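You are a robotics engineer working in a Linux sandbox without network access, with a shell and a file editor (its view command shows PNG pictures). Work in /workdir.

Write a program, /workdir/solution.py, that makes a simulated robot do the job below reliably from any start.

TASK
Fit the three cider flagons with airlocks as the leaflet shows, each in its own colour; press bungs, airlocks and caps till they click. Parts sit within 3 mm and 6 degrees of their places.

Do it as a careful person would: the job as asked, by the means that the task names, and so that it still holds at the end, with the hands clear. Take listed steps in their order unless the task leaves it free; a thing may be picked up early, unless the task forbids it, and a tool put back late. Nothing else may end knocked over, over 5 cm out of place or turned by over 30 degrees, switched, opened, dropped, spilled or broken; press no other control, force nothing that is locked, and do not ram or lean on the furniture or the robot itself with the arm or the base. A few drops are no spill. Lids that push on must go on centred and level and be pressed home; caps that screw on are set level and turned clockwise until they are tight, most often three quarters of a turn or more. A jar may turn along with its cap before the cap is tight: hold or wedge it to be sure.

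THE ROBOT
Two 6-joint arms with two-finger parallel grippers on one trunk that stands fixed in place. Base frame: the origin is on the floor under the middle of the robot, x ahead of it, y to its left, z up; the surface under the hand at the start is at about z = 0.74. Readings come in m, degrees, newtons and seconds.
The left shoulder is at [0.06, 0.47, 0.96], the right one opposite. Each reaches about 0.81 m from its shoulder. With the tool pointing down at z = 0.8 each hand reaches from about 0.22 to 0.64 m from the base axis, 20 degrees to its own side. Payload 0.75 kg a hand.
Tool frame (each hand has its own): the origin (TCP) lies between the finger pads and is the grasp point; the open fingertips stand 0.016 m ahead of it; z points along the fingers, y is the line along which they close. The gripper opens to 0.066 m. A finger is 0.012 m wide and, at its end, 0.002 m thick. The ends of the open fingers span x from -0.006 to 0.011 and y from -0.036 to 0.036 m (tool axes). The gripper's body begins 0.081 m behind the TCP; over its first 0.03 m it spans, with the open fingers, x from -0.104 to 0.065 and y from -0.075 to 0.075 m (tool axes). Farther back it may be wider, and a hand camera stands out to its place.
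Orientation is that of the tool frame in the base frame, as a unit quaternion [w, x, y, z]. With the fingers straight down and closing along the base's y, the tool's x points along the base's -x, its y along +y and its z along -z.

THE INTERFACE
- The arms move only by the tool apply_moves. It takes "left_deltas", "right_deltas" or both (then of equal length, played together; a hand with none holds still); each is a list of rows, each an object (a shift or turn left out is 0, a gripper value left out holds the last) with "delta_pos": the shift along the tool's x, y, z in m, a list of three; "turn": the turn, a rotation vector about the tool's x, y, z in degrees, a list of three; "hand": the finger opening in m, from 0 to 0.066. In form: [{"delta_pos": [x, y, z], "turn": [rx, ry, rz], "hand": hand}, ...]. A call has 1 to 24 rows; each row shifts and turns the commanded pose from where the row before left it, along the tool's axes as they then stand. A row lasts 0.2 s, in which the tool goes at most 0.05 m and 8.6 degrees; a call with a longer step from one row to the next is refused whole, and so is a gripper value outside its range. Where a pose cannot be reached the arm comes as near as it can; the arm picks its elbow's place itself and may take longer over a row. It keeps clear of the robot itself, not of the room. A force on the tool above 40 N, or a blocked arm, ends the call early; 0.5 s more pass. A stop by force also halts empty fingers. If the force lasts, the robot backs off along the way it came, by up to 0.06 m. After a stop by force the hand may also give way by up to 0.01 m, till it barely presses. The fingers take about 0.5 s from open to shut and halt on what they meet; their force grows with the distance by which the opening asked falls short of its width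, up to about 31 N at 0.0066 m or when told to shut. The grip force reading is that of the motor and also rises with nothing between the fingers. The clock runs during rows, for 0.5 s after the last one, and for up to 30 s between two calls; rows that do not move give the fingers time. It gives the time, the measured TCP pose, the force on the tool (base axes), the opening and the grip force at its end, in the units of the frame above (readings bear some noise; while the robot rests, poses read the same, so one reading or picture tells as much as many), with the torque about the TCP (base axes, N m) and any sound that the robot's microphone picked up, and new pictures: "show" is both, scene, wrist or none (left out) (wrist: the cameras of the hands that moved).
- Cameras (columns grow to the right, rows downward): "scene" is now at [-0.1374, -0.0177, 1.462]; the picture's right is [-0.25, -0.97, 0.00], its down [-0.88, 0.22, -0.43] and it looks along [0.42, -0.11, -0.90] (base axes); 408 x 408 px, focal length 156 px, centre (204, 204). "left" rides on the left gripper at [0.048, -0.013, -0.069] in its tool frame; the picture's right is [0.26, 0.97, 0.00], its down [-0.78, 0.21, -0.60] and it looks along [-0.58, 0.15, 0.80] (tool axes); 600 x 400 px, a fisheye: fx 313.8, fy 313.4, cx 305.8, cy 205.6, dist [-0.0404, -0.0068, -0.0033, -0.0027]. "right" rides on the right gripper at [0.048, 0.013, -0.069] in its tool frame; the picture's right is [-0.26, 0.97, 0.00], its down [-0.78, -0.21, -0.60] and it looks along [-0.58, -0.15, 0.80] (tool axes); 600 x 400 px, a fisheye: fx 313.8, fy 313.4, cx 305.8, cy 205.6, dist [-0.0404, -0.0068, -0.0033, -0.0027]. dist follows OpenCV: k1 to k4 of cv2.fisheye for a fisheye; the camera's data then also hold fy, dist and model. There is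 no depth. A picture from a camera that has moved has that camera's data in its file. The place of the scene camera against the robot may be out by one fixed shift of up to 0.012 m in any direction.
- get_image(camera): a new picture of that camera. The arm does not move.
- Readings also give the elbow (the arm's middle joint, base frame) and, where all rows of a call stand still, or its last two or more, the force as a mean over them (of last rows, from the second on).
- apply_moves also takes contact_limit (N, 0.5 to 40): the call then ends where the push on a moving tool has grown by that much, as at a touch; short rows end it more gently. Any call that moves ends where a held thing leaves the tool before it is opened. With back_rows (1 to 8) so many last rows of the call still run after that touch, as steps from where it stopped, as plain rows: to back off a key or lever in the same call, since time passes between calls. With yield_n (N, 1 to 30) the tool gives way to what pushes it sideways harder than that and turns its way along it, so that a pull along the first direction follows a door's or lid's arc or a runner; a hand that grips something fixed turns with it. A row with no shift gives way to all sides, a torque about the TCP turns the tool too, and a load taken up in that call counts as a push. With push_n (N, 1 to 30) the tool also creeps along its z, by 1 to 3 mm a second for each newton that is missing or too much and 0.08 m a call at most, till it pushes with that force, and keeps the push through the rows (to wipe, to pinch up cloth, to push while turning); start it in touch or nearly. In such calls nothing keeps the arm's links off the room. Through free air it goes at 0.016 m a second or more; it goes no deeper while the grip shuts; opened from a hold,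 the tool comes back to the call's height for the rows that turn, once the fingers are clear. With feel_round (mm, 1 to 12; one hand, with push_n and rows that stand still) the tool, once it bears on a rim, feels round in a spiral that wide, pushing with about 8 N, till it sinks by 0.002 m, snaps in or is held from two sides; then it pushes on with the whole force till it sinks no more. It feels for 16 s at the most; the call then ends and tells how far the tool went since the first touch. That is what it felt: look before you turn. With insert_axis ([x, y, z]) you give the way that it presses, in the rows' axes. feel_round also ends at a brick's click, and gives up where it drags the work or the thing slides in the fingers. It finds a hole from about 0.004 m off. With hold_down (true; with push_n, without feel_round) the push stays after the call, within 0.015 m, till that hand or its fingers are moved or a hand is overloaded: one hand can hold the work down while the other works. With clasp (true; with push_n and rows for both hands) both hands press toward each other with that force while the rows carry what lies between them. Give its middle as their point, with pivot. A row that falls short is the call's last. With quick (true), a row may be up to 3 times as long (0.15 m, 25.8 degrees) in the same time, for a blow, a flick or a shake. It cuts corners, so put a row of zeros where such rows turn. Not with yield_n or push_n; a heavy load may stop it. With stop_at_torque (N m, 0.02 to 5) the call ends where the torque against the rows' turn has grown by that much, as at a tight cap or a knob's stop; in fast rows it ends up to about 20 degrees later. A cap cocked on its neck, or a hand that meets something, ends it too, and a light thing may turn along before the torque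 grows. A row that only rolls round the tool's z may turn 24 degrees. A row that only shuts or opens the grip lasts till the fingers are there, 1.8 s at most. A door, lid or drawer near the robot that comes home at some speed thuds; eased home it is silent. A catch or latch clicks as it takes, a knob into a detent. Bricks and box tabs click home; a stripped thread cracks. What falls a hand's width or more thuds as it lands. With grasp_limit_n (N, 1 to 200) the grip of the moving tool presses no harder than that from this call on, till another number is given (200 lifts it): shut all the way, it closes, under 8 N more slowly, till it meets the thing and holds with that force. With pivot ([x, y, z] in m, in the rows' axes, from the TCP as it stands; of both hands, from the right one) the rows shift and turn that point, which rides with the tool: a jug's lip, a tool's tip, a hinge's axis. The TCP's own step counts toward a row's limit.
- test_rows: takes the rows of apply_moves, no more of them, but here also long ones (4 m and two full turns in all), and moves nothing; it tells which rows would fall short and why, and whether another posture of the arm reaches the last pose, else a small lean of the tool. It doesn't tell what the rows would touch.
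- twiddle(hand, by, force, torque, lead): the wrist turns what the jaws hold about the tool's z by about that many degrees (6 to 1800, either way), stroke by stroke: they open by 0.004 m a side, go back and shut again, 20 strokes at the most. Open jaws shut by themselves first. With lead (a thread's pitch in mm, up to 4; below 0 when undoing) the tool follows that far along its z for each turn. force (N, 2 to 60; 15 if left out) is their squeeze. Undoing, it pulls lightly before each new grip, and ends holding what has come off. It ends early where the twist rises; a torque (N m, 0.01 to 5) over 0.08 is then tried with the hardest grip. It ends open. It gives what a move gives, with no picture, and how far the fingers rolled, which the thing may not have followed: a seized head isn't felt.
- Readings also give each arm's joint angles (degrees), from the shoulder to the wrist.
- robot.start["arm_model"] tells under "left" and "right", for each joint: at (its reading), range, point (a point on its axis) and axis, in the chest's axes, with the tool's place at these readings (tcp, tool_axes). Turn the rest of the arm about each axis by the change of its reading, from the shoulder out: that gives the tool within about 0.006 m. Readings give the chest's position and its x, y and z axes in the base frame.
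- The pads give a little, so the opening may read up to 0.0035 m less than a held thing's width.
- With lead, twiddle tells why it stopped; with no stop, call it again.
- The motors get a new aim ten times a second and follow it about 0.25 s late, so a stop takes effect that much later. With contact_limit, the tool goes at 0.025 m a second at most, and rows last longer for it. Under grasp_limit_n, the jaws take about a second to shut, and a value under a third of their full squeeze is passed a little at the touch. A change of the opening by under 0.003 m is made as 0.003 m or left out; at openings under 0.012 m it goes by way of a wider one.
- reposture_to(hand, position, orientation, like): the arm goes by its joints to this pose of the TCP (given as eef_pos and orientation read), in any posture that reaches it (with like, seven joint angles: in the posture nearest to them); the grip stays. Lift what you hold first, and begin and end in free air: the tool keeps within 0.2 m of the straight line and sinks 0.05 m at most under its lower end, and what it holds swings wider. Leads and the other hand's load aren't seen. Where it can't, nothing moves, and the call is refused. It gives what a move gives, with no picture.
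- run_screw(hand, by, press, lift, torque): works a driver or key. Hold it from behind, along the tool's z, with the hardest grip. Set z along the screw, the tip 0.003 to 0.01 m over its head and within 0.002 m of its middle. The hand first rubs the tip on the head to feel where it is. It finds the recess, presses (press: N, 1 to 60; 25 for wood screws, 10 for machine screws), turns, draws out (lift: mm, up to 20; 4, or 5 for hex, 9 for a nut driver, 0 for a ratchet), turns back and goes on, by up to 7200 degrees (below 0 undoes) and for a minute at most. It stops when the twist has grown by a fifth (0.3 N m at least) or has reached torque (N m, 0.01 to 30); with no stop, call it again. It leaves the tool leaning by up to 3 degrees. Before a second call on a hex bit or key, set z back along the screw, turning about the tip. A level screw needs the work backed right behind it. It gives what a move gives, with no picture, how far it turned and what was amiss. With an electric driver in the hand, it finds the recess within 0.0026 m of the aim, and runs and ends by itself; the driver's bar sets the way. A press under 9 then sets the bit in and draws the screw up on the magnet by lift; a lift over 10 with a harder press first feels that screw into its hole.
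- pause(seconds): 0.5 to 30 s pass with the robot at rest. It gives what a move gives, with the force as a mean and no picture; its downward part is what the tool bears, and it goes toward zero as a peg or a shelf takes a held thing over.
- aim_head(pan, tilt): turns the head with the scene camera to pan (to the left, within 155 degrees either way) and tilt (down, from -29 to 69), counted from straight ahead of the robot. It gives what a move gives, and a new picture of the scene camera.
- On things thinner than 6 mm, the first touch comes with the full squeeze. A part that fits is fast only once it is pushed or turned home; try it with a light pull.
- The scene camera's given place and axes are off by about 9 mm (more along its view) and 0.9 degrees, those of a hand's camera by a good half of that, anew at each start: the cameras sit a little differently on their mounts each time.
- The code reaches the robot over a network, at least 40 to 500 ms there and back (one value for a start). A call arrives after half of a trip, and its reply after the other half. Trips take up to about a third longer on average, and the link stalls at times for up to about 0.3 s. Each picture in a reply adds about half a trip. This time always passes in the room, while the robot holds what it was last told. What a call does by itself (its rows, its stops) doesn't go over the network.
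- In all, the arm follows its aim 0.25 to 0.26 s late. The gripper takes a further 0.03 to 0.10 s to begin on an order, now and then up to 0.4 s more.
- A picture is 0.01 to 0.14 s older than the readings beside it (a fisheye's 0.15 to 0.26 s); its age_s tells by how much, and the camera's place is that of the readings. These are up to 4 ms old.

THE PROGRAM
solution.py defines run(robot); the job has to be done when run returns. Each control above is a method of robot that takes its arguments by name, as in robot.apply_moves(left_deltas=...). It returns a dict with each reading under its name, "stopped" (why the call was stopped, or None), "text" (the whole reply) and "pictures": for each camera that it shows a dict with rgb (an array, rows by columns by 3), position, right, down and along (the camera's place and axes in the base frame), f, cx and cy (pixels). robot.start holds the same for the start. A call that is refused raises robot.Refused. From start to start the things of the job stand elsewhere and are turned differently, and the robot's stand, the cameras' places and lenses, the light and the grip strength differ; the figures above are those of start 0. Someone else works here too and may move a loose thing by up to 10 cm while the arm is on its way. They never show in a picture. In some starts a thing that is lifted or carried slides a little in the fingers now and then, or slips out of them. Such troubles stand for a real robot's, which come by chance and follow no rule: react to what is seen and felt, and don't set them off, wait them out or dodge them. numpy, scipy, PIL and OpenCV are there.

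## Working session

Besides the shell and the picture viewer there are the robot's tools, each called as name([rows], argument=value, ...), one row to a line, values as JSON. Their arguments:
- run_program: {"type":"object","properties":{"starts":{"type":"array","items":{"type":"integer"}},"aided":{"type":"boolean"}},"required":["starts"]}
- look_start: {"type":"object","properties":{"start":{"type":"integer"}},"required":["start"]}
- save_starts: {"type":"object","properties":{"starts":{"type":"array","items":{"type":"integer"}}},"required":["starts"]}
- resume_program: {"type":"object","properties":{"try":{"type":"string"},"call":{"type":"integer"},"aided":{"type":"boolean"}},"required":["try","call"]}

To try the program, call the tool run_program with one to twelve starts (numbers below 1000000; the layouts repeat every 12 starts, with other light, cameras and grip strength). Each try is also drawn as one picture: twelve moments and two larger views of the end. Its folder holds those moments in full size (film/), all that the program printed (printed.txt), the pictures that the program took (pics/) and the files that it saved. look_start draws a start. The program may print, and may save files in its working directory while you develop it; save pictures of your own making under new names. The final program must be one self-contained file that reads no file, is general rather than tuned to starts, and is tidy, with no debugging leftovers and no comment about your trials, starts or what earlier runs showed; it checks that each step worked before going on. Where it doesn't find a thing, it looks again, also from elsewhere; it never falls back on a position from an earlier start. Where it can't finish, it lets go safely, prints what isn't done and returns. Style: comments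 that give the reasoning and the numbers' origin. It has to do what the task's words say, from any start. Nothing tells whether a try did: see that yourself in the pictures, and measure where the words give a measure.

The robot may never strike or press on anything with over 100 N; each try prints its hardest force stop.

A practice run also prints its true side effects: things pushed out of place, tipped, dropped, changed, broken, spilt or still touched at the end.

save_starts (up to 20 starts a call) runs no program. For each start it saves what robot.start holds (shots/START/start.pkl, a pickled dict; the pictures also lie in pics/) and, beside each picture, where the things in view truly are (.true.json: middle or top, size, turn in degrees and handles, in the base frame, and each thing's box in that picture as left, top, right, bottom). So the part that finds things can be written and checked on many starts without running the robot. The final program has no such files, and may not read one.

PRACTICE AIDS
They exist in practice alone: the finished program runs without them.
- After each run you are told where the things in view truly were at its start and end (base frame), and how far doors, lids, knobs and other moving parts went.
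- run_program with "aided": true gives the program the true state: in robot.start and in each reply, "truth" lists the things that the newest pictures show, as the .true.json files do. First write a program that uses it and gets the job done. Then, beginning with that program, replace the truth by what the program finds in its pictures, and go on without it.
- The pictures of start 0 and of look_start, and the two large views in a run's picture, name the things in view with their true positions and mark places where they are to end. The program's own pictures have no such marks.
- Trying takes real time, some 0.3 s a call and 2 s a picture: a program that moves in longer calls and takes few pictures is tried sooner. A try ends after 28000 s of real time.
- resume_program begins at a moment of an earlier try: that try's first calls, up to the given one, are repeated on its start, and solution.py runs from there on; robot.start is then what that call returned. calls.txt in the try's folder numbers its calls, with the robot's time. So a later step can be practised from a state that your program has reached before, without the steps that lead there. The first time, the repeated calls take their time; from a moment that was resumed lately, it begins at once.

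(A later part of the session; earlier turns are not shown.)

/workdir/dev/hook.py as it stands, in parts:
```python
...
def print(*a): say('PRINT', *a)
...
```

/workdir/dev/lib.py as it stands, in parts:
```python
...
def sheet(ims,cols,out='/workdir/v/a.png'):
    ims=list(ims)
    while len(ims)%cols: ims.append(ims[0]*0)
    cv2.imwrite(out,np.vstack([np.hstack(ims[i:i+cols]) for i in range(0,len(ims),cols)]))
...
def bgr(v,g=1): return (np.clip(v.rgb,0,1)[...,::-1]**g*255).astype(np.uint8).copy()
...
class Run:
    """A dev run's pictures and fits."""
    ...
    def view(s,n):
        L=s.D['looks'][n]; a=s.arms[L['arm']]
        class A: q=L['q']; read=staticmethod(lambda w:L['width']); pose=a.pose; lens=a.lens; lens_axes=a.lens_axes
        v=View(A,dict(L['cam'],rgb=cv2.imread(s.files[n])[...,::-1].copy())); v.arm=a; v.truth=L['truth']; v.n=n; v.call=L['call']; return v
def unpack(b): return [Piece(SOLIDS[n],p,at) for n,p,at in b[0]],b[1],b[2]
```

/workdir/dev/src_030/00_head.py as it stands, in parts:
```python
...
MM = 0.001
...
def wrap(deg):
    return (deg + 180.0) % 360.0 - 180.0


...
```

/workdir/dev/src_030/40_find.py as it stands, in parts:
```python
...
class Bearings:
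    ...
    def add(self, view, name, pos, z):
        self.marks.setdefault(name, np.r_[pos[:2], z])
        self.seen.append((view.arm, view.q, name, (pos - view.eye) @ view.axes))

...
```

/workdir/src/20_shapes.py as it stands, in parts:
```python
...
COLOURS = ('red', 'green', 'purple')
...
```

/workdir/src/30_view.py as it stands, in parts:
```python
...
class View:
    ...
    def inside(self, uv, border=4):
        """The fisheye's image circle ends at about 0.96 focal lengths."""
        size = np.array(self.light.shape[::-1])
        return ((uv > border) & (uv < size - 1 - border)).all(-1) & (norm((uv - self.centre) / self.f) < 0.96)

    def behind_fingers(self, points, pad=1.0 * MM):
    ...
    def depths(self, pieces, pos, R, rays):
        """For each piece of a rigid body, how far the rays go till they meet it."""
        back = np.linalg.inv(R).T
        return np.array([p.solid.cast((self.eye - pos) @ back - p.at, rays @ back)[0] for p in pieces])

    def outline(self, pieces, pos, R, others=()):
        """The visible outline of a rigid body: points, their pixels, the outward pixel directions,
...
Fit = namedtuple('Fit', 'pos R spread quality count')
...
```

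View /workdir/v/a.png

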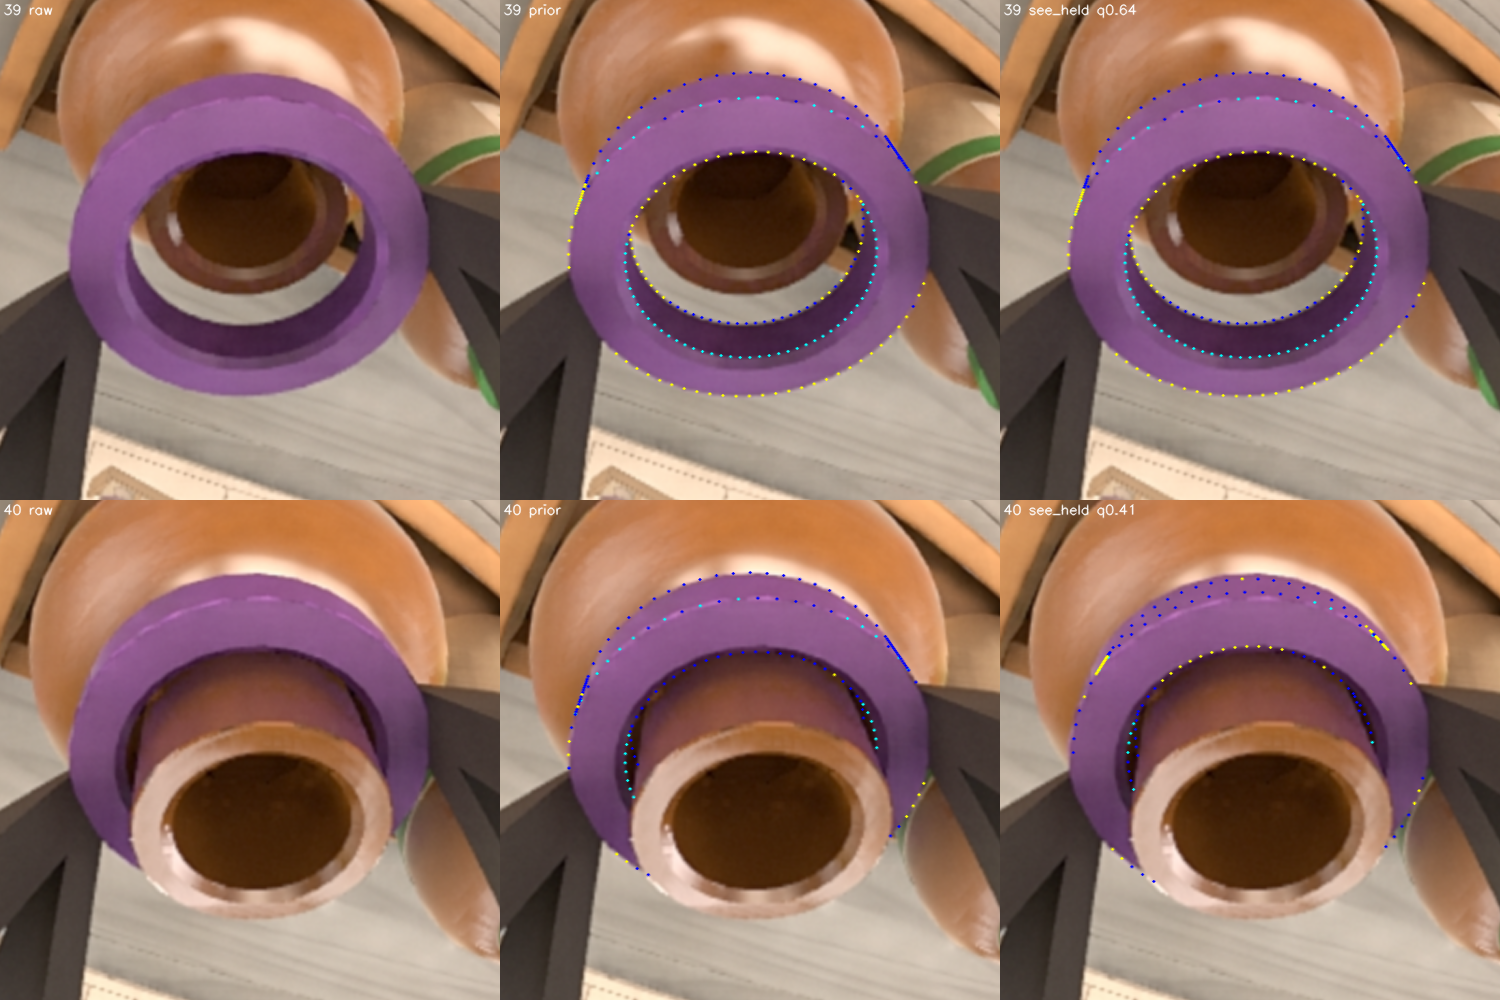

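```bash
cd /workdir/dev; cat > h1.py <<'E'
from lib import *
import colorsys
# hue / saturation of each paint, and finger colour, per run and camera
for name in sys.argv[1:]:
    R=Run(name); acc={}
    seen=set()
    for f in R.fits:
        if f['who'] not in('see_held','see_loose') or f['fit'][3]<.6: continue
        b=unpack(f['body']); paint=b[0][0].paint; kind=f['body'][0][0][0]
        arm=R.D['looks'][f['n']]['arm']
        if paint not in COLOURS or f['n'] in seen or len(acc.get((arm,paint),[]))>=5: continue
        seen.add(f['n']); v=R.view(f['n']); g=Fit(*f['fit'])
        uv=np.stack(np.mgrid[0:600:3,0:400:3],-1).reshape(-1,2).astype(float); uv=uv[v.inside(uv)]
        rays=v.rays(uv); d=v.depths(b[0][:1],g.pos,g.R,rays)[0]; ok=np.isfinite(d)
        P=v.eye+rays[ok]*d[ok,None]; u=uv[ok][~v.behind_fingers(P)].astype(int)
        if len(u)<20: continue
        acc.setdefault((arm,paint),[]).append(v.rgb[u[:,1],u[:,0]])
        P=v.eye+rays*.2; u=uv[v.behind_fingers(P,-2*MM)].astype(int)
        acc.setdefault((arm,'finger'),[]).append(v.rgb[u[:,1],u[:,0]])
    for arm in('right','left'):
        s=''
        for p in COLOURS:
            if (arm,p) in acc:
                c=np.concatenate(acc[arm,p]); h=cv2.cvtColor(c[None],cv2.COLOR_RGB2HSV)[0]; mid={'red':0,'green':125,'purple':277}[p]
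                hh=wrap(h[:,0]-mid)+mid; s+=' %s h %s s %.2f'%(p[0],np.percentile(hh,[15,50,85]).round().astype(int),np.median(h[:,1]))
        if s:
            c=np.concatenate(acc[arm,'finger']).mean(0); print(name,arm[0],s,' finger',(c/c[1]).round(2),'%.2f'%c[1])
E
python h1.py 031_start{24,25,26,27,28,29,30,31,32,33,34,35} 030_start{4,5,7,8,9,10}
```

```text
031_start24 r  r h [4 5 5] s 0.75 g h [102 108 111] s 0.53 p h [289 294 300] s 0.46  finger [1.21 1.   0.88] 0.15
031_start25 r  r h [2 3 4] s 0.67 g h [120 124 127] s 0.48 p h [269 271 274] s 0.50  finger [1.06 1.   0.95] 0.15
031_start25 l  g h [127 129 131] s 0.55 p h [263 267 268] s 0.52  finger [0.99 1.   0.98] 0.18
031_start26 r  r h [-1  4 18] s 0.17 g h [118 128 153] s 0.11 p h [268 270 274] s 0.49  finger [1.   1.   0.97] 0.21
031_start26 l  r h [3 4 4] s 0.73 g h [116 120 124] s 0.49 p h [277 280 282] s 0.50  finger [1.07 1.   0.97] 0.21
031_start27 r  r h [3 4 5] s 0.63 g h [104 113 117] s 0.45 p h [280 283 287] s 0.44  finger [1.08 1.   0.91] 0.19
031_start27 l  r h [2 3 5] s 0.71 g h [119 122 125] s 0.50 p h [274 277 278] s 0.55  finger [1.06 1.   0.95] 0.16
031_start28 r  r h [ 5 16 44] s 0.12 g h [119 131 144] s 0.12 p h [267 270 273] s 0.48  finger [0.97 1.   0.95] 0.17
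031_start28 l  r h [3 4 5] s 0.71 g h [118 121 123] s 0.52 p h [273 276 279] s 0.49  finger [1.05 1.   0.95] 0.19
031_start29 r  r h [ 6 17 23] s 0.31 g h [ 46  63 105] s 0.19 p h [288 292 298] s 0.45  finger [1.13 1.   0.86] 0.15
031_start29 l  r h [4 5 6] s 0.74 g h [112 116 120] s 0.52 p h [279 281 283] s 0.56  finger [1.1 1.  0.9] 0.16
031_start30 r  r h [-7  1  3] s 0.16 g h [120 132 151] s 0.10 p h [250 271 274] s 0.44  finger [1.02 1.   0.97] 0.16
031_start30 l  r h [3 4 4] s 0.70 g h [121 124 126] s 0.50 p h [269 271 274] s 0.54  finger [1.03 1.   0.96] 0.17
031_start31 r  g h [ 49 103 106] s 0.49 p h [297 300 306] s 0.44  finger [1.18 1.   0.85] 0.21
031_start31 l  g h [123 125 128] s 0.51  finger [0.98 1.   0.96] 0.19
031_start32 r  r h [4 5 6] s 0.75 g h [111 116 118] s 0.49 p h [279 282 288] s 0.47  finger [1.09 1.   0.87] 0.15
031_start32 l  r h [5 5 6] s 0.81  finger [1.07 1.   0.88] 0.18
031_start33 r  r h [ 3  6 11] s 0.20 g h [118 122 124] s 0.47 p h [273 276 278] s 0.48  finger [1.05 1.   0.95] 0.20
031_start33 l  r h [3 4 5] s 0.70 p h [272 275 276] s 0.52  finger [1.05 1.   0.96] 0.22
031_start34 r  r h [-7  3  9] s 0.15 g h [122 135 156] s 0.10 p h [268 272 275] s 0.50  finger [1.02 1.   0.99] 0.17
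031_start34 l  r h [3 4 4] s 0.72 g h [114 117 120] s 0.43 p h [275 277 280] s 0.57  finger [1.08 1.   0.96] 0.15
031_start35 r  r h [4 5 6] s 0.74 g h [111 115 117] s 0.51 p h [279 282 288] s 0.50  finger [1.09 1.   0.9 ] 0.18
031_start35 l  r h [4 5 6] s 0.80  finger [1.1  1.   0.88] 0.19
030_start4 r  r h [ 5 15 21] s 0.24 g h [ 64  80 113] s 0.15 p h [277 280 285] s 0.48  finger [1.08 1.   0.93] 0.15
030_start4 l  r h [3 4 5] s 0.70 g h [116 119 122] s 0.51 p h [274 279 283] s 0.48  finger [1.08 1.   0.94] 0.18
030_start5 r  r h [ 4 11 18] s 0.24 g h [ 82 100 117] s 0.13 p h [275 278 282] s 0.48  finger [1.06 1.   0.92] 0.17
030_start5 l  r h [4 5 6] s 0.73 g h [113 118 121] s 0.52 p h [278 280 281] s 0.56  finger [1.06 1.   0.91] 0.18
030_start7 r  g h [ 90 116 120] s 0.42 p h [275 277 282] s 0.50  finger [1.04 1.   0.94] 0.20
030_start8 r  r h [2 4 5] s 0.69 g h [113 119 121] s 0.46 p h [275 278 282] s 0.47  finger [1.09 1.   0.92] 0.20
030_start8 l  r h [3 4 5] s 0.76  finger [1.02 1.   0.98] 0.20
030_start9 r  r h [-1  4 10] s 0.18 g h [120 124 127] s 0.47 p h [271 274 276] s 0.49  finger [1.06 1.   0.96] 0.18
030_start9 l  r h [3 4 5] s 0.72 p h [279 282 283] s 0.50  finger [1.1  1.   0.91] 0.25
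030_start10 r  r h [ 3 10 17] s 0.26 g h [ 78  95 118] s 0.14 p h [276 279 283] s 0.48  finger [1.07 1.   0.94] 0.15
030_start10 l  r h [0 2 3] s 0.68 g h [126 129 132] s 0.51 p h [264 266 269] s 0.60  finger [0.98 1.   1.04] 0.16
```

```bash
cd /workdir/dev; cat > h2.py <<'E'
from lib import *
for name in sys.argv[1:]:
    R=Run(name); acc={}
    for n in list(range(18))+list(range(18,len(R.D['looks']),6)):
        v=R.view(n)
        uv=np.stack(np.mgrid[0:600:8,0:400:8],-1).reshape(-1,2).astype(float); uv=uv[v.inside(uv)]
        u=uv[v.behind_fingers(v.eye+v.rays(uv)*.2,-2*MM)].astype(int)
        c=v.rgb[u[:,1],u[:,0]]; c=np.median(c/(c[:,1:2]+1e-3),0); acc.setdefault(v.arm.name,[]).append(np.r_[c[[0,2]]/c[1],len(u)])
    for a,c in acc.items():
        c=np.array(c); print(name,a[0],'first',c[0],'survey',c[:9,:2].mean(0),c[:9,:2].std(0),'later',c[9:,:2].mean(0),c[9:,:2].std(0),'max dev',np.abs(c[:,:2]-np.median(c[:,:2],0)).max(0))
E
python h2.py 031_start{24,25,29,31,32} 030_start10; cat ../src/10_arm.py
```

```text
031_start24 r first [  1.21   0.88 835.  ] survey [1.18 0.88] [0.02 0.01] later [1.2  0.89] [0.02 0.01] max dev [0.05 0.03]
031_start24 l first [  1.14   0.88 753.  ] survey [1.12 0.9 ] [0.01 0.01] later [nan nan] [nan nan] max dev [0.04 0.03]
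031_start25 r first [  1.02   0.98 735.  ] survey [1.01 0.98] [0.01 0.01] later [1.02 0.98] [0.01 0.02] max dev [0.03 0.05]
031_start25 l first [  0.96   1.01 874.  ] survey [0.96 1.03] [0.01 0.01] later [0.95 1.04] [0.01 0.01] max dev [0.02 0.02]
031_start29 r first [  1.14   0.87 737.  ] survey [1.12 0.87] [0.01 0.02] later [1.13 0.87] [0.02 0.01] max dev [0.04 0.03]
031_start29 l first [  1.1    0.88 735.  ] survey [1.09 0.91] [0.02 0.02] later [1.07 0.93] [0.01 0.01] max dev [0.03 0.04]
031_start31 r first [  1.16   0.86 838.  ] survey [1.18 0.85] [0.01 0.01] later [1.2  0.87] [0.02 0.02] max dev [0.06 0.03]
031_start31 l first [  0.96   0.93 794.  ] survey [0.95 0.96] [0.01 0.02] later [0.94 0.99] [0.01 0.  ] max dev [0.02 0.04]
031_start32 r first [  1.07   0.87 803.  ] survey [1.05 0.89] [0.01 0.01] later [1.07 0.89] [0.02 0.01] max dev [0.03 0.03]
031_start32 l first [  1.12   0.84 781.  ] survey [1.09 0.86] [0.02 0.01] later [1.05 0.89] [0. 0.] max dev [0.04 0.03]
030_start10 r first [  1.06   0.93 840.  ] survey [1.06 0.94] [0.02 0.02] later [1.05 0.96] [0.02 0.02] max dev [0.05 0.04]
030_start10 l first [  0.98   1.02 733.  ] survey [0.97 1.04] [0.01 0.01] later [0.97 1.05] [0.01 0.02] max dev [0.03 0.05]

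# ---------------------------------------------------------------- the arms
# Link lengths as robot.start["arm_model"] gives them.
UPPER = np.array([0.06, 0.0, 0.3])
FORE, HAND = 0.3, 0.1997
LOW = np.array([-172, -100, 20, -172, 8, -173])
HIGH = np.array([172, 69.5, 170, 172, 123, 173])
# Degrees that each joint gives per N m, from pressing on the table.
GIVE = np.array([0.2, 0.22, 0.22, 0.48, 0.48, 0.48])
TOUCH = np.zeros(3)     # the load for a move that may meet something, but is not to push


class Setback(Exception):
    """Something went otherwise than planned; the job goes on after a fresh look."""


def links(shoulder, q):
    """Elbow, wrist, TCP, tool axes and the six joint axes for joint angles q (..., 6)."""
    R1 = spin(2, q[..., 0])
    R2 = R1 @ spin(1, q[..., 1])
    R3 = R2 @ spin(1, q[..., 2] - 90)
    R4 = R3 @ spin(0, q[..., 3])
    R5 = R4 @ spin(1, q[..., 4])
    R6 = R5 @ spin(0, q[..., 5])
    elbow = shoulder + R2 @ UPPER
    wrist = elbow + FORE * R3[..., 0]
    axes = np.stack([R1[..., 2], R1[..., 1], R1[..., 1], R3[..., 0], R4[..., 1], R5[..., 0]], -2)
    return elbow, wrist, wrist + HAND * R6[..., 0], R6 @ spin(1, 90), axes


def joints_for(shoulder, p, R, flip=1):
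    """Closed-form inverse of links, elbow up; NaN where the wrist is out of reach."""
    w = p - HAND * R[..., 2] - shoulder
    d, upper = norm(w), norm(UPPER)
    crook = np.degrees(np.arctan2(UPPER[0], UPPER[2]))
    with np.errstate(invalid='ignore'):
        rise = np.arctan2(w[..., 2], norm(w[..., :2])) + np.arccos((upper**2 + d * d - FORE**2) / (2 * upper * d))
        bend = np.pi - np.arccos((upper**2 + FORE**2 - d * d) / (2 * upper * FORE))
    q1, q2, q3 = bearing(w), 90 - np.degrees(rise) - crook, np.degrees(bend) + crook
    M = np.swapaxes(spin(2, q1) @ spin(1, q2 + q3 - 90), -1, -2) @ R @ spin(1, -90)
    wrist = [np.arctan2(flip * M[..., 1, 0], -flip * M[..., 2, 0]), flip * np.arccos(np.clip(M[..., 0, 0], -1, 1)),
             np.arctan2(flip * M[..., 0, 1], flip * M[..., 0, 2])]
    return np.stack([q1, q2, q3] + [np.degrees(a) for a in wrist], -1)


class Arm:
    """One arm, steered by its joints: the rows are differences along a joint path."""

    def __init__(self, link, name):
        self.link, self.name = link, name
        self.side = 1 if name == 'right' else -1
        self.shoulder = np.array([0.06, -0.47 * self.side, 0.96])
        self.error = np.zeros(12)   # joint zeros (rad), then shift (m) and turn (rad) of the stand
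        camera, (tcp, R) = link.state['pictures'][name], self.pose()
        self.lens = R.T @ (camera['position'] - tcp)
        self.lens_axes = turn_by(turn_of(R.T @ np.column_stack([camera[k] for k in ('right', 'down', 'along')])))
        self.aim, self.adrift = self.q, True
        self.slack = np.zeros((2, 6))
        self.shunned = []           # postures in which something has just gone wrong

    def read(self, what):
        return self.link.state[self.name + '_' + what]

    @property
    def q(self):
        """The joint readings (steps of 0.1 degrees), sharpened by the finer TCP reading."""
        a = self.read('joint angles')
        q = np.array([self.side * a[0], a[1], a[3], self.side * a[4], a[5], self.side * a[6]], float)
        J = self.jacobian(q)[:3]
        miss = np.array(self.read('eef_pos')) - links(self.shoulder, q)[2]
        return q + np.degrees(J.T @ np.linalg.solve(J @ J.T + 0.03**2 * np.eye(3), miss))

    def jacobian(self, q, point=None):
        elbow, wrist, tcp, _, axes = links(self.shoulder, q)
        centres = np.array([self.shoulder, self.shoulder, elbow, wrist, wrist, wrist])
        return np.vstack([np.cross(axes, (tcp if point is None else point) - centres).T, axes.T])

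    def frame(self, q=None):
        """Elbow, wrist, TCP and tool axes where they truly are, by the calibration."""
        q = self.q if q is None else q
        elbow, wrist, tcp, R, _ = links(np.zeros(3), q + np.degrees(self.error[:6]))
        B, at = turn_by(self.error[9:]), self.shoulder + self.error[6:9]
        return elbow @ B.T + at, wrist @ B.T + at, tcp @ B.T + at, B @ R

    def pose(self, q=None):
        return self.frame(q)[2:]

    def solve(self, p, R, flip=1):
        B, at = turn_by(self.error[9:]), self.shoulder + self.error[6:9]
        return joints_for(np.zeros(3), (p - at) @ B, B.T @ R, flip) - np.degrees(self.error[:6])

    def lag(self, q):
        """Reading minus aim at rest, after a joint has gone forward (row 0) or back (row 1).
        Friction holds each joint within this band; the shoulder's widens with the reach."""
        reach = norm(links(self.shoulder, q)[1][:2] - self.shoulder[:2])
        return np.array([[-0.15, 0.1, -0.15, -0.15, -0.05, -0.2],
                         [0.15, 0.8 + 3.6 * reach, 0.75, 0.15, 0.5, 0.2]]) + self.slack

    def rows(self, path, stride=0.04):
        rows = []
        for goal in path:
            start = self.aim
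            tcp, R = links(self.shoulder, np.linspace(start, goal, 9))[2:4]
            swing = np.degrees(norm(turn_of(np.swapaxes(R[:-1], 1, 2) @ R[1:]))).max()
            count = int(8 * max(norm(np.diff(tcp, axis=0)).max() / stride, swing / 7.5,
                                np.abs(goal - start).max() / 8 / 9)) + 1
            tcp, R = links(self.shoulder, np.linspace(start, goal, count + 1))[2:4]
            for i in range(count):
                rows.append({'delta_pos': (R[i].T @ (tcp[i + 1] - tcp[i])).tolist(),
                             'turn': np.degrees(turn_of(R[i].T @ R[i + 1])).tolist()})
            self.aim = np.array(goal, float)
        return rows

    def play(self, rows, **options):
        """The rows, 24 to a call. Whatever cuts a call short also resets the commanded pose."""
        for i in range(0, len(rows), 24):
            reply = self.link.call('apply_moves', **{self.name + '_deltas': rows[i:i + 24]}, **options)
            if reply['stopped'] or 'out of reach' in reply['text']:
                self.aim, self.adrift = self.q, True
            if reply['stopped']:
                raise Setback(reply['stopped'])
        return reply

    def sync(self):
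        """Rows are relative. In free air, one absolute move to where the arm is makes its aim known."""
        if self.adrift:
            q = self.q - self.lag(self.q).mean(0)
            tcp, R = links(self.shoulder, q)[2:4]
            x, y, z, w = Rotation.from_matrix(R).as_quat().tolist()
            like = [self.side * q[0], q[1], 0, q[2], self.side * q[3], q[4], self.side * q[5]]
            with contextlib.suppress(self.link.robot.Refused):
                self.link.call('reposture_to', hand=self.name, position=tcp.tolist(), orientation=[w, x, y, z],
                               like=[float(a) for a in like])
                self.aim, self.adrift = q, False

    def bend(self, force):
        """How far each joint's aim has to lead for the TCP to push with this force (N)."""
        return GIVE * (self.jacobian(self.q)[:3].T @ force)

    def follow(self, path, stride=0.04, load=None):
        """Go through these joint readings. A moving joint's aim leads by its friction; a joint that
        is to stay is aimed at the middle of its band, where the aim's jitter can't stir it. load is the
        force to push with where the hand may touch something; misses in free air correct the bands."""
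        at, aims, lead = self.q, [], 0 if load is None else self.bend(load)
        for goal in path:
            band = self.lag(goal)
            way = np.where(np.abs(goal - at) > 0.05, np.sign(goal - at), 0)
            aims.append(goal - band.mean(0) - way * (band[0] - band[1]) / 2 + lead)
            at = np.where(way != 0, goal, at)
        self.play(self.rows(aims, stride) + [{}])
        if load is None and not self.adrift:
            self.slack += (self.q - at).clip(-1, 1) * (0.3 * (way != 0) + 0.07 * np.array([way > 0, way < 0]))

    def go(self, places, R, load=None):
        """Take the TCP slowly through these places; gives by how much it misses the last."""
        path = self.solve(np.reshape(places, (-1, 3)), R)
        if not ((path >= LOW) & (path <= HIGH)).all():
            raise Setback('a place is out of reach')
        self.follow(path, 0.02, load)
        miss = self.pose()[0] - np.reshape(places, (-1, 3))[-1]
        if self.adrift and norm(miss) > 5 * MM:
            raise Setback('the arm fell short')
        return miss

    def settle(self, places, R, within=0.8 * MM):
        """Each move ends some tenths of a millimetre off by chance, so the last is made again if need be."""
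        miss = self.go(places, R)
        for _ in range(4):
            if norm(miss) > within:
                miss = self.go(np.reshape(places, (-1, 3))[-1], R)
        return miss

    def ease(self):
        """Take the push off: the arm is soft, and would spring through what it leans on."""
        self.follow([self.q])

    def push(self, force):
        self.play(self.rows([self.aim + self.bend(force)]) + [{}, {}])

    @property
    def force(self):
        return np.array(self.link.state.get(self.name + '_mean force', self.read('ft_force')))

    def grip(self, width, limit=200):
        self.play([{'hand': float(width)}, {}], grasp_limit_n=limit)
        return self.read('width')

    def look(self):
        return View(self, self.play([{}], show='wrist')['pictures'][self.name])


class Link:
    """The robot, with its newest readings. For each flagon it counts the snaps heard while the
    hands were at work on it, and the pops with which a joint comes apart again."""

    def __init__(self, robot):
        self.robot, self.state, self.flagon = robot, robot.start, 0
        self.snaps, self.pops = [0] * 3, [0] * 3

    def call(self, name, **arguments):
        self.state = getattr(self.robot, name)(**arguments)
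        heard = str(self.state.get('heard'))
        self.snaps[self.flagon] += heard.count('snap')
        self.pops[self.flagon] += heard.count('pop')
        return self.state/workdir/dev/h2.py:10: RuntimeWarning: Mean of empty slice.
  c=np.array(c); print(name,a[0],'first',c[0],'survey',c[:9,:2].mean(0),c[:9,:2].std(0),'later',c[9:,:2].mean(0),c[9:,:2].std(0),'max dev',np.abs(c[:,:2]-np.median(c[:,:2],0)).max(0))
numpy/_core/_methods.py:136: RuntimeWarning: invalid value encountered in divide
  ret = um.true_divide(
numpy/_core/_methods.py:222: RuntimeWarning: Degrees of freedom <= 0 for slice
  ret = _var(a, axis=axis, dtype=dtype, out=out, ddof=ddof,
numpy/_core/_methods.py:180: RuntimeWarning: invalid value encountered in divide
  arrmean = um.true_divide(arrmean, div, out=arrmean,
numpy/_core/_methods.py:211: RuntimeWarning: invalid value encountered in divide
  ret = um.true_divide(
```

```bash
cd /workdir; cat src/40_find.py; cat src/00_head.py | head -75
```

```text
# ---------------------------------------------------------------- finding things
# The tilts of its axis (degrees from upright) at which a part can rest; the first is the usual one.
RESTS = {'ring': (0, 90), 'bung': (0, 180, 90, 60), 'airlock': (90, 180), 'bell': (0, 180, 90), 'cap': (0, 180, 90)}
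Sighting = namedtuple('Sighting', 'kind colour pos axis score view')


def corners_of(kind):
    return np.concatenate([p.solid.corners for p in pieces_of(kind, None)])


def underside(kind, axis):
    """How far a part reaches below its middle."""
    return (corners_of(kind) @ [norm(axis[:2]), -axis[2]]).max()


def whiteness(view):
    """How much brighter than the table round it each colourless pixel is, from 0 to 1."""
    light = cv2.resize(view.light, None, fx=0.25, fy=0.25, interpolation=cv2.INTER_AREA)
    grey = np.float32((cv2.resize(view.tint, light.shape[::-1]) < 0.3) & (light > 0.5 * np.median(light[:35])))
    size = int(np.clip(0.1 * view.f[0] / 4 / (view.eye[2] - TABLE), 15, 61)) | 1
    filler = cv2.GaussianBlur(light * grey, (0, 0), size / 3) / (cv2.GaussianBlur(grey, (0, 0), size / 3) + 1e-6)
    table = cv2.medianBlur(np.uint8(255 * np.where(grey > 0, light, filler)), size)
    table = cv2.resize(np.float32(table) / 255, view.light.shape[::-1])
    return ramp(view.light / (table + 0.02), 1.05, 1.17) * ramp(view.tint, 0.3, 0.2)


class Patch:
    """The piece of a picture round one blob, against which guesses at what it is are scored."""

    def __init__(self, view, colour, blob, share, others):
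        self.view, self.colour, self.others = view, colour, others
        rows, columns = np.nonzero(blob)
        self.middle = np.array([columns.mean(), rows.mean()])
        half = 0.05 * view.f[0] / norm(view.on_level(self.middle, TABLE + 0.015) - view.eye)
        uv = self.middle + np.stack(np.meshgrid(*[np.linspace(-half, half, 44)] * 2), -1)
        near = cv2.dilate(np.uint8(blob), np.ones((5, 5)))
        shade = view.sample(share * near * np.minimum(view.light / np.percentile(view.light[blob], 75), 1), uv)
        rays = view.rays(uv).reshape(-1, 3)
        ends = view.on_level(uv, TABLE + 0.03).reshape(-1, 3)
        free = view.shows(ends, 1)
        for body in others:
            free &= view.depths(*body, rays).min(0) > norm(ends - view.eye)
        self.uv, self.rays, self.shade = uv.reshape(-1, 2)[free], rays[free], shade.ravel()[free]

    def drawn(self, pieces, pos, R):
        """The body's shade by light from above, with its hollows dark; NaN behind clear plastic."""
        solid, eye, rays = pieces[0].solid, (self.view.eye - pos) @ R, self.rays @ R
        far, face = solid.cast(eye, rays)
        hit = np.isfinite(far)
        out, up = solid.normals[face].T
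        rise = out * (unit((eye + rays * np.where(hit, far, 0)[:, None])[:, :2]) @ R[2, :2]) + up * R[2, 2]
        hollow = (out < -0.5) | ((up < -0.5) & (solid.corners[face, 1] > 5 * MM))
        shade = hit * np.where(hollow, 0.45, 0.7 + 0.3 * rise)
        for piece in pieces[1:]:
            shade[piece.solid.cast(eye, rays)[0] < far] = np.nan
        return shade

    def likeness(self, shade):
        return np.nansum(np.minimum(shade, self.shade)) / (np.nansum(np.maximum(shade, self.shade)) + 1e-6)

    def guess(self, kind, axis):
        """The part at rest with this axis, shifted till it covers the blob."""
        pieces, R, z = pieces_of(kind, self.colour), frame_of(axis), TABLE + underside(kind, axis)
        aim = self.middle
        for _ in range(2):
            shade = np.nan_to_num(self.drawn(pieces, self.view.on_level(aim, z), R))
            if shade.sum() > 0 and self.shade.sum() > 0:
                aim = aim + self.shade @ self.uv / self.shade.sum() - shade @ self.uv / shade.sum()
        pos = self.view.on_level(aim, z)
        return self.likeness(self.drawn(pieces, pos, R)), kind, pos, R

    def identify(self, kinds, any_rest, slack):
        """The best reading of the blob. slack is how far out the camera's place may be, in mm."""
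        best = Sighting(None, None, None, None, 0.0, self.view)
        for kind in kinds:
            for tilt in RESTS[kind][:None if any_rest else 1]:
                lying = tilt % 180 != 0
                guesses = [self.guess(kind, spin(2, yaw) @ spin(1, tilt) @ UP) for yaw in range(0, 360, 30 if lying else 360)]
                for like, _, pos, R in sorted(guesses, key=lambda g: -g[0])[:2]:
                    if like > 0.25:
                        pieces = pieces_of(kind, self.colour)
                        prior = doubt([10 + slack, 10 + slack, slack], [slack / 2, slack / 2, 15 if lying else 1])
                        reach = 2 + 0.005 * self.view.f[0] / norm(pos - self.view.eye)
                        found = fit(self.view, pieces, pos, R, prior, (reach, reach * 0.7, 3, 2), self.others)
                        score = self.likeness(self.drawn(pieces, found.pos, found.R)) * (0.5 + found.quality / 2)
                        if found.count > 15 and score > best.score:
                            best = Sighting(kind, self.colour, found.pos, found.R[:, 2], score, self.view)
        return best


def scan(view, wanted, where, others=(), any_rest=False, slack=2.0):
    """Sightings of parts on the table. wanted maps each colour to the kinds that are looked for;
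    where tells for a place on the table whether to look there."""
    found = []
    for colour, kinds in wanted.items():
        share = whiteness(view) if colour == 'white' else view.paint[colour]
        mask = cv2.morphologyEx(np.uint8(share > 0.5), cv2.MORPH_OPEN, np.ones((3, 3)))
        count, labels, boxes, middles = cv2.connectedComponentsWithStats(mask)
        for i in range(1, count):
            pos = view.on_level(middles[i], TABLE + 0.015)
            area = boxes[i, cv2.CC_STAT_AREA] * (norm(pos - view.eye) / view.f[0] / MM) ** 2
            if 150 < area < 3200 and norm(pos - view.eye) < 0.65 and view.inside(middles[i]) and where(pos):
                found.append(Patch(view, colour, labels == i, share, others).identify(kinds, any_rest, slack))
    return [s for s in found if s.score > 0.45]


def clusters(sightings):
    """Sightings grouped by what and where they are, the best borne out first."""
    groups = []
    for s in sorted(sightings, key=lambda s: -s.score):
        group = next((g for g in groups if g[0][:2] == s[:2] and norm(g[0].pos - s.pos) < 0.02), None)
        groups.append([s]) if group is None else group.append(s)
    return sorted(groups, key=lambda g: -sum((s.score - 0.4) ** 2 for s in g))


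class Bearings:
    """Self-calibration. The joints' zeros and the arms' stands are chosen so that all pictures agree
    on where each landmark is, and put it at its known height. Lengths of the residuals are in units
    of what is left unexplained: about 1 mm and 0.2 degrees across the view, 2 % along it."""
    SPREAD = np.r_[np.radians([1, 1, 1, 3, 3, 3]), [8 * MM] * 3, [0.005] * 3]

    def __init__(self, arms):
        self.arms, self.marks, self.seen = arms, {}, []

    def add(self, view, name, pos, z):
        self.marks.setdefault(name, np.r_[pos[:2], z])
        self.seen.append((view.arm, view.q, name, (pos - view.eye) @ view.axes))

    def solve(self, scales=(2,), anchor=0.01):
        names, arms = list(self.marks), self.arms
        marks = np.array([self.marks[n] for n in names])
        owner, index = (np.array(c) for c in zip(*[(arms.index(s[0]), names.index(s[2])) for s in self.seen]))
        joints, seen = np.array([s[1] for s in self.seen]), np.array([s[3] for s in self.seen])
        ray, far = unit(seen), norm(seen)[:, None]

        def residuals(errors, marks):
            r = np.zeros(seen.shape)
            for k, arm in enumerate(arms):
                arm.error = errors[k]
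                tcp, R = arm.pose(joints[owner == k])
                r[owner == k] = (np.einsum('ni,nij->nj', marks[index[owner == k]] - tcp, R) - arm.lens) @ arm.lens_axes
            along = ((r - seen) * ray).sum(1)[:, None] * ray
            return (r - seen - along) / (MM + 0.0035 * far) + along / (MM + 0.02 * far)

        errors, home = np.array([a.error for a in arms]), marks.copy()
        trust = np.r_[np.tile(self.SPREAD, 2), np.full(2 * len(names), anchor)] ** -2
        for scale in scales:
            r = residuals(errors, marks)
            J = np.zeros((len(r), 3, len(trust)))
            for i, e in enumerate(np.eye(12)):
                J[np.arange(len(r)), :, 12 * owner + i] = (residuals(errors + 1e-6 * e, marks) - r) / 1e-6
            for i, e in enumerate(np.eye(3)[:2]):
                J[np.arange(len(r)), :, 24 + 2 * index + i] = (residuals(errors, marks + 1e-6 * e) - r) / 1e-6
            J, w = J.reshape(r.size, -1), np.repeat(1 / (1 + (norm(r) / scale) ** 2), 3)
            state = np.r_[errors.ravel(), (marks - home)[:, :2].ravel()]
            step = -np.linalg.solve(J.T @ (J * w[:, None]) + np.diag(trust), J.T @ (w * r.ravel()) + trust * state)
            errors = errors + step[:24].reshape(2, 12)
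            marks[:, :2] += step[24:].reshape(-1, 2)
        self.marks = dict(zip(names, marks))
        return np.median(norm(residuals(errors, marks)))


class Grid:
    """Cells on the table, as far as the arms can reach."""

    def __init__(self, cell):
        self.cell, self.corner = cell, np.array([0.0, -1.05])
        self.xy = self.corner + np.stack(np.mgrid[0:1.1:cell, 0:2.1:cell], -1)

    def index(self, points):
        i = np.clip(np.rint((points[..., :2] - self.corner) / self.cell).astype(int), 0, np.array(self.xy.shape[:2]) - 1)
        return i[..., 0], i[..., 1]

    def gather(self, views, z, image):
        """The mean, over the views that show it, of each cell's value at height z in image(view)."""
        points = np.dstack([self.xy, np.full(self.xy.shape[:2], z)])
        total, count = 0.0, 0.0
        for view in views:
            uv = view.project(points)
            coarse = np.stack(np.meshgrid(*[np.arange(0.0, n, 4) for n in view.light.shape[::-1]]), -1)
            open_ = np.float32(view.shows(view.eye + 0.3 * view.rays(coarse), 1))
            weight = (view.sample(open_, uv / 4) > 0.99) * view.inside(uv) * ramp(norm(points - view.eye), 0.7, 0.45)
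            total, count = total + weight * view.sample(np.float32(image(view)), uv), count + weight
        return np.float32(total / (count + 0.3))

    def match(self, image, pattern, size, yaws):
        """The place and yaw at which pattern(x, y) fits the image best, and its score."""
        offsets = np.stack(np.mgrid[-size:size + 1e-6:self.cell, -size:size + 1e-6:self.cell], -1)
        best = (-np.inf,)
        for yaw in yaws:
            kernel = pattern(*np.moveaxis(offsets @ spin(2, yaw)[:2, :2], -1, 0)) * 1.0
            kernel = np.where(kernel > 0, kernel / kernel[kernel > 0].sum(), kernel / max(-kernel[kernel < 0].sum(), 1))
            score = cv2.filter2D(image, -1, np.float32(kernel), borderType=cv2.BORDER_CONSTANT)
            i = np.unravel_index(score.argmax(), score.shape)
            best = max(best, (float(score[i]), tuple(self.xy[i]), yaw))
        return np.array(best[1]), best[2], best[0]


def find_mouths(views, grid):
    """The middle mouth and the row's yaw: three dark discs in brown rims, a pitch apart."""
    def dark_in_brown(view):
        level = np.log(view.light + 0.02)
        return cv2.GaussianBlur(view.paint['brown'], (0, 0), 3) * ramp(cv2.GaussianBlur(level, (0, 0), 10) - level, 0.1, 0.6)

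    def pattern(x, y):
        r = np.hypot(x, np.abs(np.abs(y) - PITCH / 2) - PITCH / 2)
        return (r < 0.01) * 1.0 - ((r > 0.015) & (r < 0.022))
    return grid.match(grid.gather(views, MOUTH, dark_in_brown), pattern, 0.14, range(-90, 90, 3))


def find_stand(views, grid, carrier):
    """The wooden airlock stand, 0.19 by 0.06 m, with table round it."""
    wood = grid.gather(views, TABLE + 0.026, lambda v: v.paint['brown'])
    wood[carrier] = 0.3

    def pattern(x, y):
        out = np.maximum(np.abs(x) - 0.03, np.abs(y) - 0.095)
        return (out < 0) * 1.0 - ((out > 0.008) & (out < 0.03))
    return grid.match(wood, pattern, 0.14, range(-90, 90, 3))


def find_table(views, grid):
    """The bare table's cells, and the foot of the leaflet: a straight edge, 0.42 m long, behind
    which the ground looks warmer than the table without being wood."""
    def warmth(view):
        warm = (view.rgb[..., 0] - view.rgb[..., 2]) / (view.light + 0.05)
        return warm - np.median(warm[:150][(view.light[:150] > 0.2) & (view.tint[:150] < 0.25)])
    paper = grid.gather(views, TABLE, lambda v: ramp(warmth(v), 0.03, 0.08) * ramp(v.tint, 0.3, 0.22))
    bare = grid.gather(views, TABLE, lambda v: ramp(warmth(v), 0.08, 0.03) * ramp(v.tint, 0.35, 0.28))

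    def pattern(x, y):
        return np.sign(x) * ((np.abs(x) < 0.04) & (np.abs(y) < 0.21))
    return bare, grid.match(paper, pattern, 0.22, range(-40, 41, 2))


def read_stripes(views, mouths):
    """Each flagon's colour, from the stripe round its label, 0.07 m above the table."""
    normals, votes = heading(np.arange(0, 360, 10)), np.zeros((3, 3))
    for view, k, z in itertools.product(views, range(3), (0.066, 0.07, 0.074)):
        points = np.r_[mouths[k][:2], TABLE + z] + 0.044 * normals
        seen = view.shows(points) & ((unit(view.eye - points) * normals).sum(1) > 0.3)
        votes[k] += [view.sample(view.paint[c], view.project(points)[None])[0] @ seen for c in COLOURS]
    order = max(itertools.permutations(range(3)), key=lambda order: votes[range(3), order].sum())
    return [COLOURS[i] for i in order]
import contextlib
import copy
import itertools
from collections import namedtuple

import cv2
import numpy as np
from scipy.spatial import ConvexHull
from scipy.spatial.transform import Rotation

MM = 0.001
UP = np.array([0.0, 0.0, 1.0])
TABLE = 0.74


def unit(v):
    return v / np.maximum(np.linalg.norm(v, axis=-1, keepdims=True), 1e-12)


def norm(v):
    return np.linalg.norm(v, axis=-1)


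def ramp(x, zero, one):
    return np.clip((x - zero) / (one - zero), 0, 1)


def wrap(deg):
    return (deg + 180.0) % 360.0 - 180.0


def spin(axis, deg):
    """Rotation(s) about the base axis 0, 1 or 2; deg may be an array."""
    a = np.radians(np.asarray(deg, float))
    i, j = (axis + 1) % 3, (axis + 2) % 3
    R = np.zeros(a.shape + (3, 3))
    R[..., axis, axis] = 1
    R[..., i, i] = R[..., j, j] = np.cos(a)
    R[..., j, i] = np.sin(a)
    R[..., i, j] = -np.sin(a)
    return R


def turn_by(rotvec):
    return Rotation.from_rotvec(rotvec).as_matrix()


def turn_of(R):
    return Rotation.from_matrix(R).as_rotvec()


def angle(a, b):
    return np.degrees(np.arccos(np.clip(np.sum(unit(a) * unit(b), -1), -1, 1)))


def heading(deg):
    return spin(2, deg)[..., 0]


def bearing(v):
    return np.degrees(np.arctan2(v[..., 1], v[..., 0]))


def frame_of(axis):
    """Any axes whose z is the given one."""
    z = unit(axis)
    x = unit(np.cross([0.0, 1.0, 0.0] if abs(z[1]) < 0.8 else [1.0, 0.0, 0.0], z))
    return np.column_stack([x, np.cross(z, x), z])


def attitude(yaw, lean):
    """Tool axes with a level closing line: fingers down, then leaning toward the heading yaw.
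    With a positive lean the hand camera is on the under side."""
    return spin(2, yaw) @ spin(1, -np.asarray(lean, float)) @ np.diag([-1.0, 1.0, -1.0])
```

```bash
cd /workdir; grep -E "PRINT|Trace|real|!!" runs/031_start28/log.txt | grep -v '!! snap None'; awk '$1>=725 && $1<=772' runs/031_start28/log.txt | grep -v "  go" | cut -c1-170 | head -70
```

```text
47 PRINT moving the red ring: the red ring has been moved
771 PRINT stopped: the flagons are not to be seen
772 PRINT not done: red cap, green cap, purple cap
772 real time 1242.2484712600708
725      v126 see_held white bell q 0.94 n 153 moved [ 0.  -0.1  0. ] 0.1° est-true [ 5.1 -4.   4. ] ttilt 1
725      v126 see_row brown flagon q 0.78 n 255 moved [0.  0.2 0.1] 0.1° est-true [ 4.6 -3.8  3.3] ttilt 0
725    line_up off 0.3 in 20.3
728      v127 see_row brown flagon q 0.00 n 53 moved [0.4 0.3 2.7] 0.1° est-true [ 5.1 -3.5  2.7] ttilt 0
728 find_row  clock 1387.0
771 PRINT stopped: the flagons are not to be seen
772 PRINT not done: red cap, green cap, purple cap
772 real time 1242.2484712600708
```

```bash
cd /workdir/dev; python - <<'E'
from lib import *
R=Run('031_start28'); v=R.view(127)
f=[f for f in R.fits if f['n']==127][0]; b=unpack(f['body']); oth=[unpack(o) for o in f['others']]
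a=bgr(v); P,uv,ac,ow,bd=v.outline(*b,oth); print(len(P),np.bincount(ow),[p.paint for p in b[0]])
for u in uv: cv2.circle(a,tuple(u.astype(int).tolist()),1,(0,255,255),-1)
sheet([a,bgr(R.view(126)),bgr(R.view(128)),bgr(R.view(129))],2)
E
```

```text
42 [ 0  0  0  0  0  0  0  0  0  0 42] ['brown', 'brown', 'brown', None, None, None, 'red', 'green', 'purple', 'red', 'clear', 'green', 'clear', 'purple', 'clear', None, None]
```

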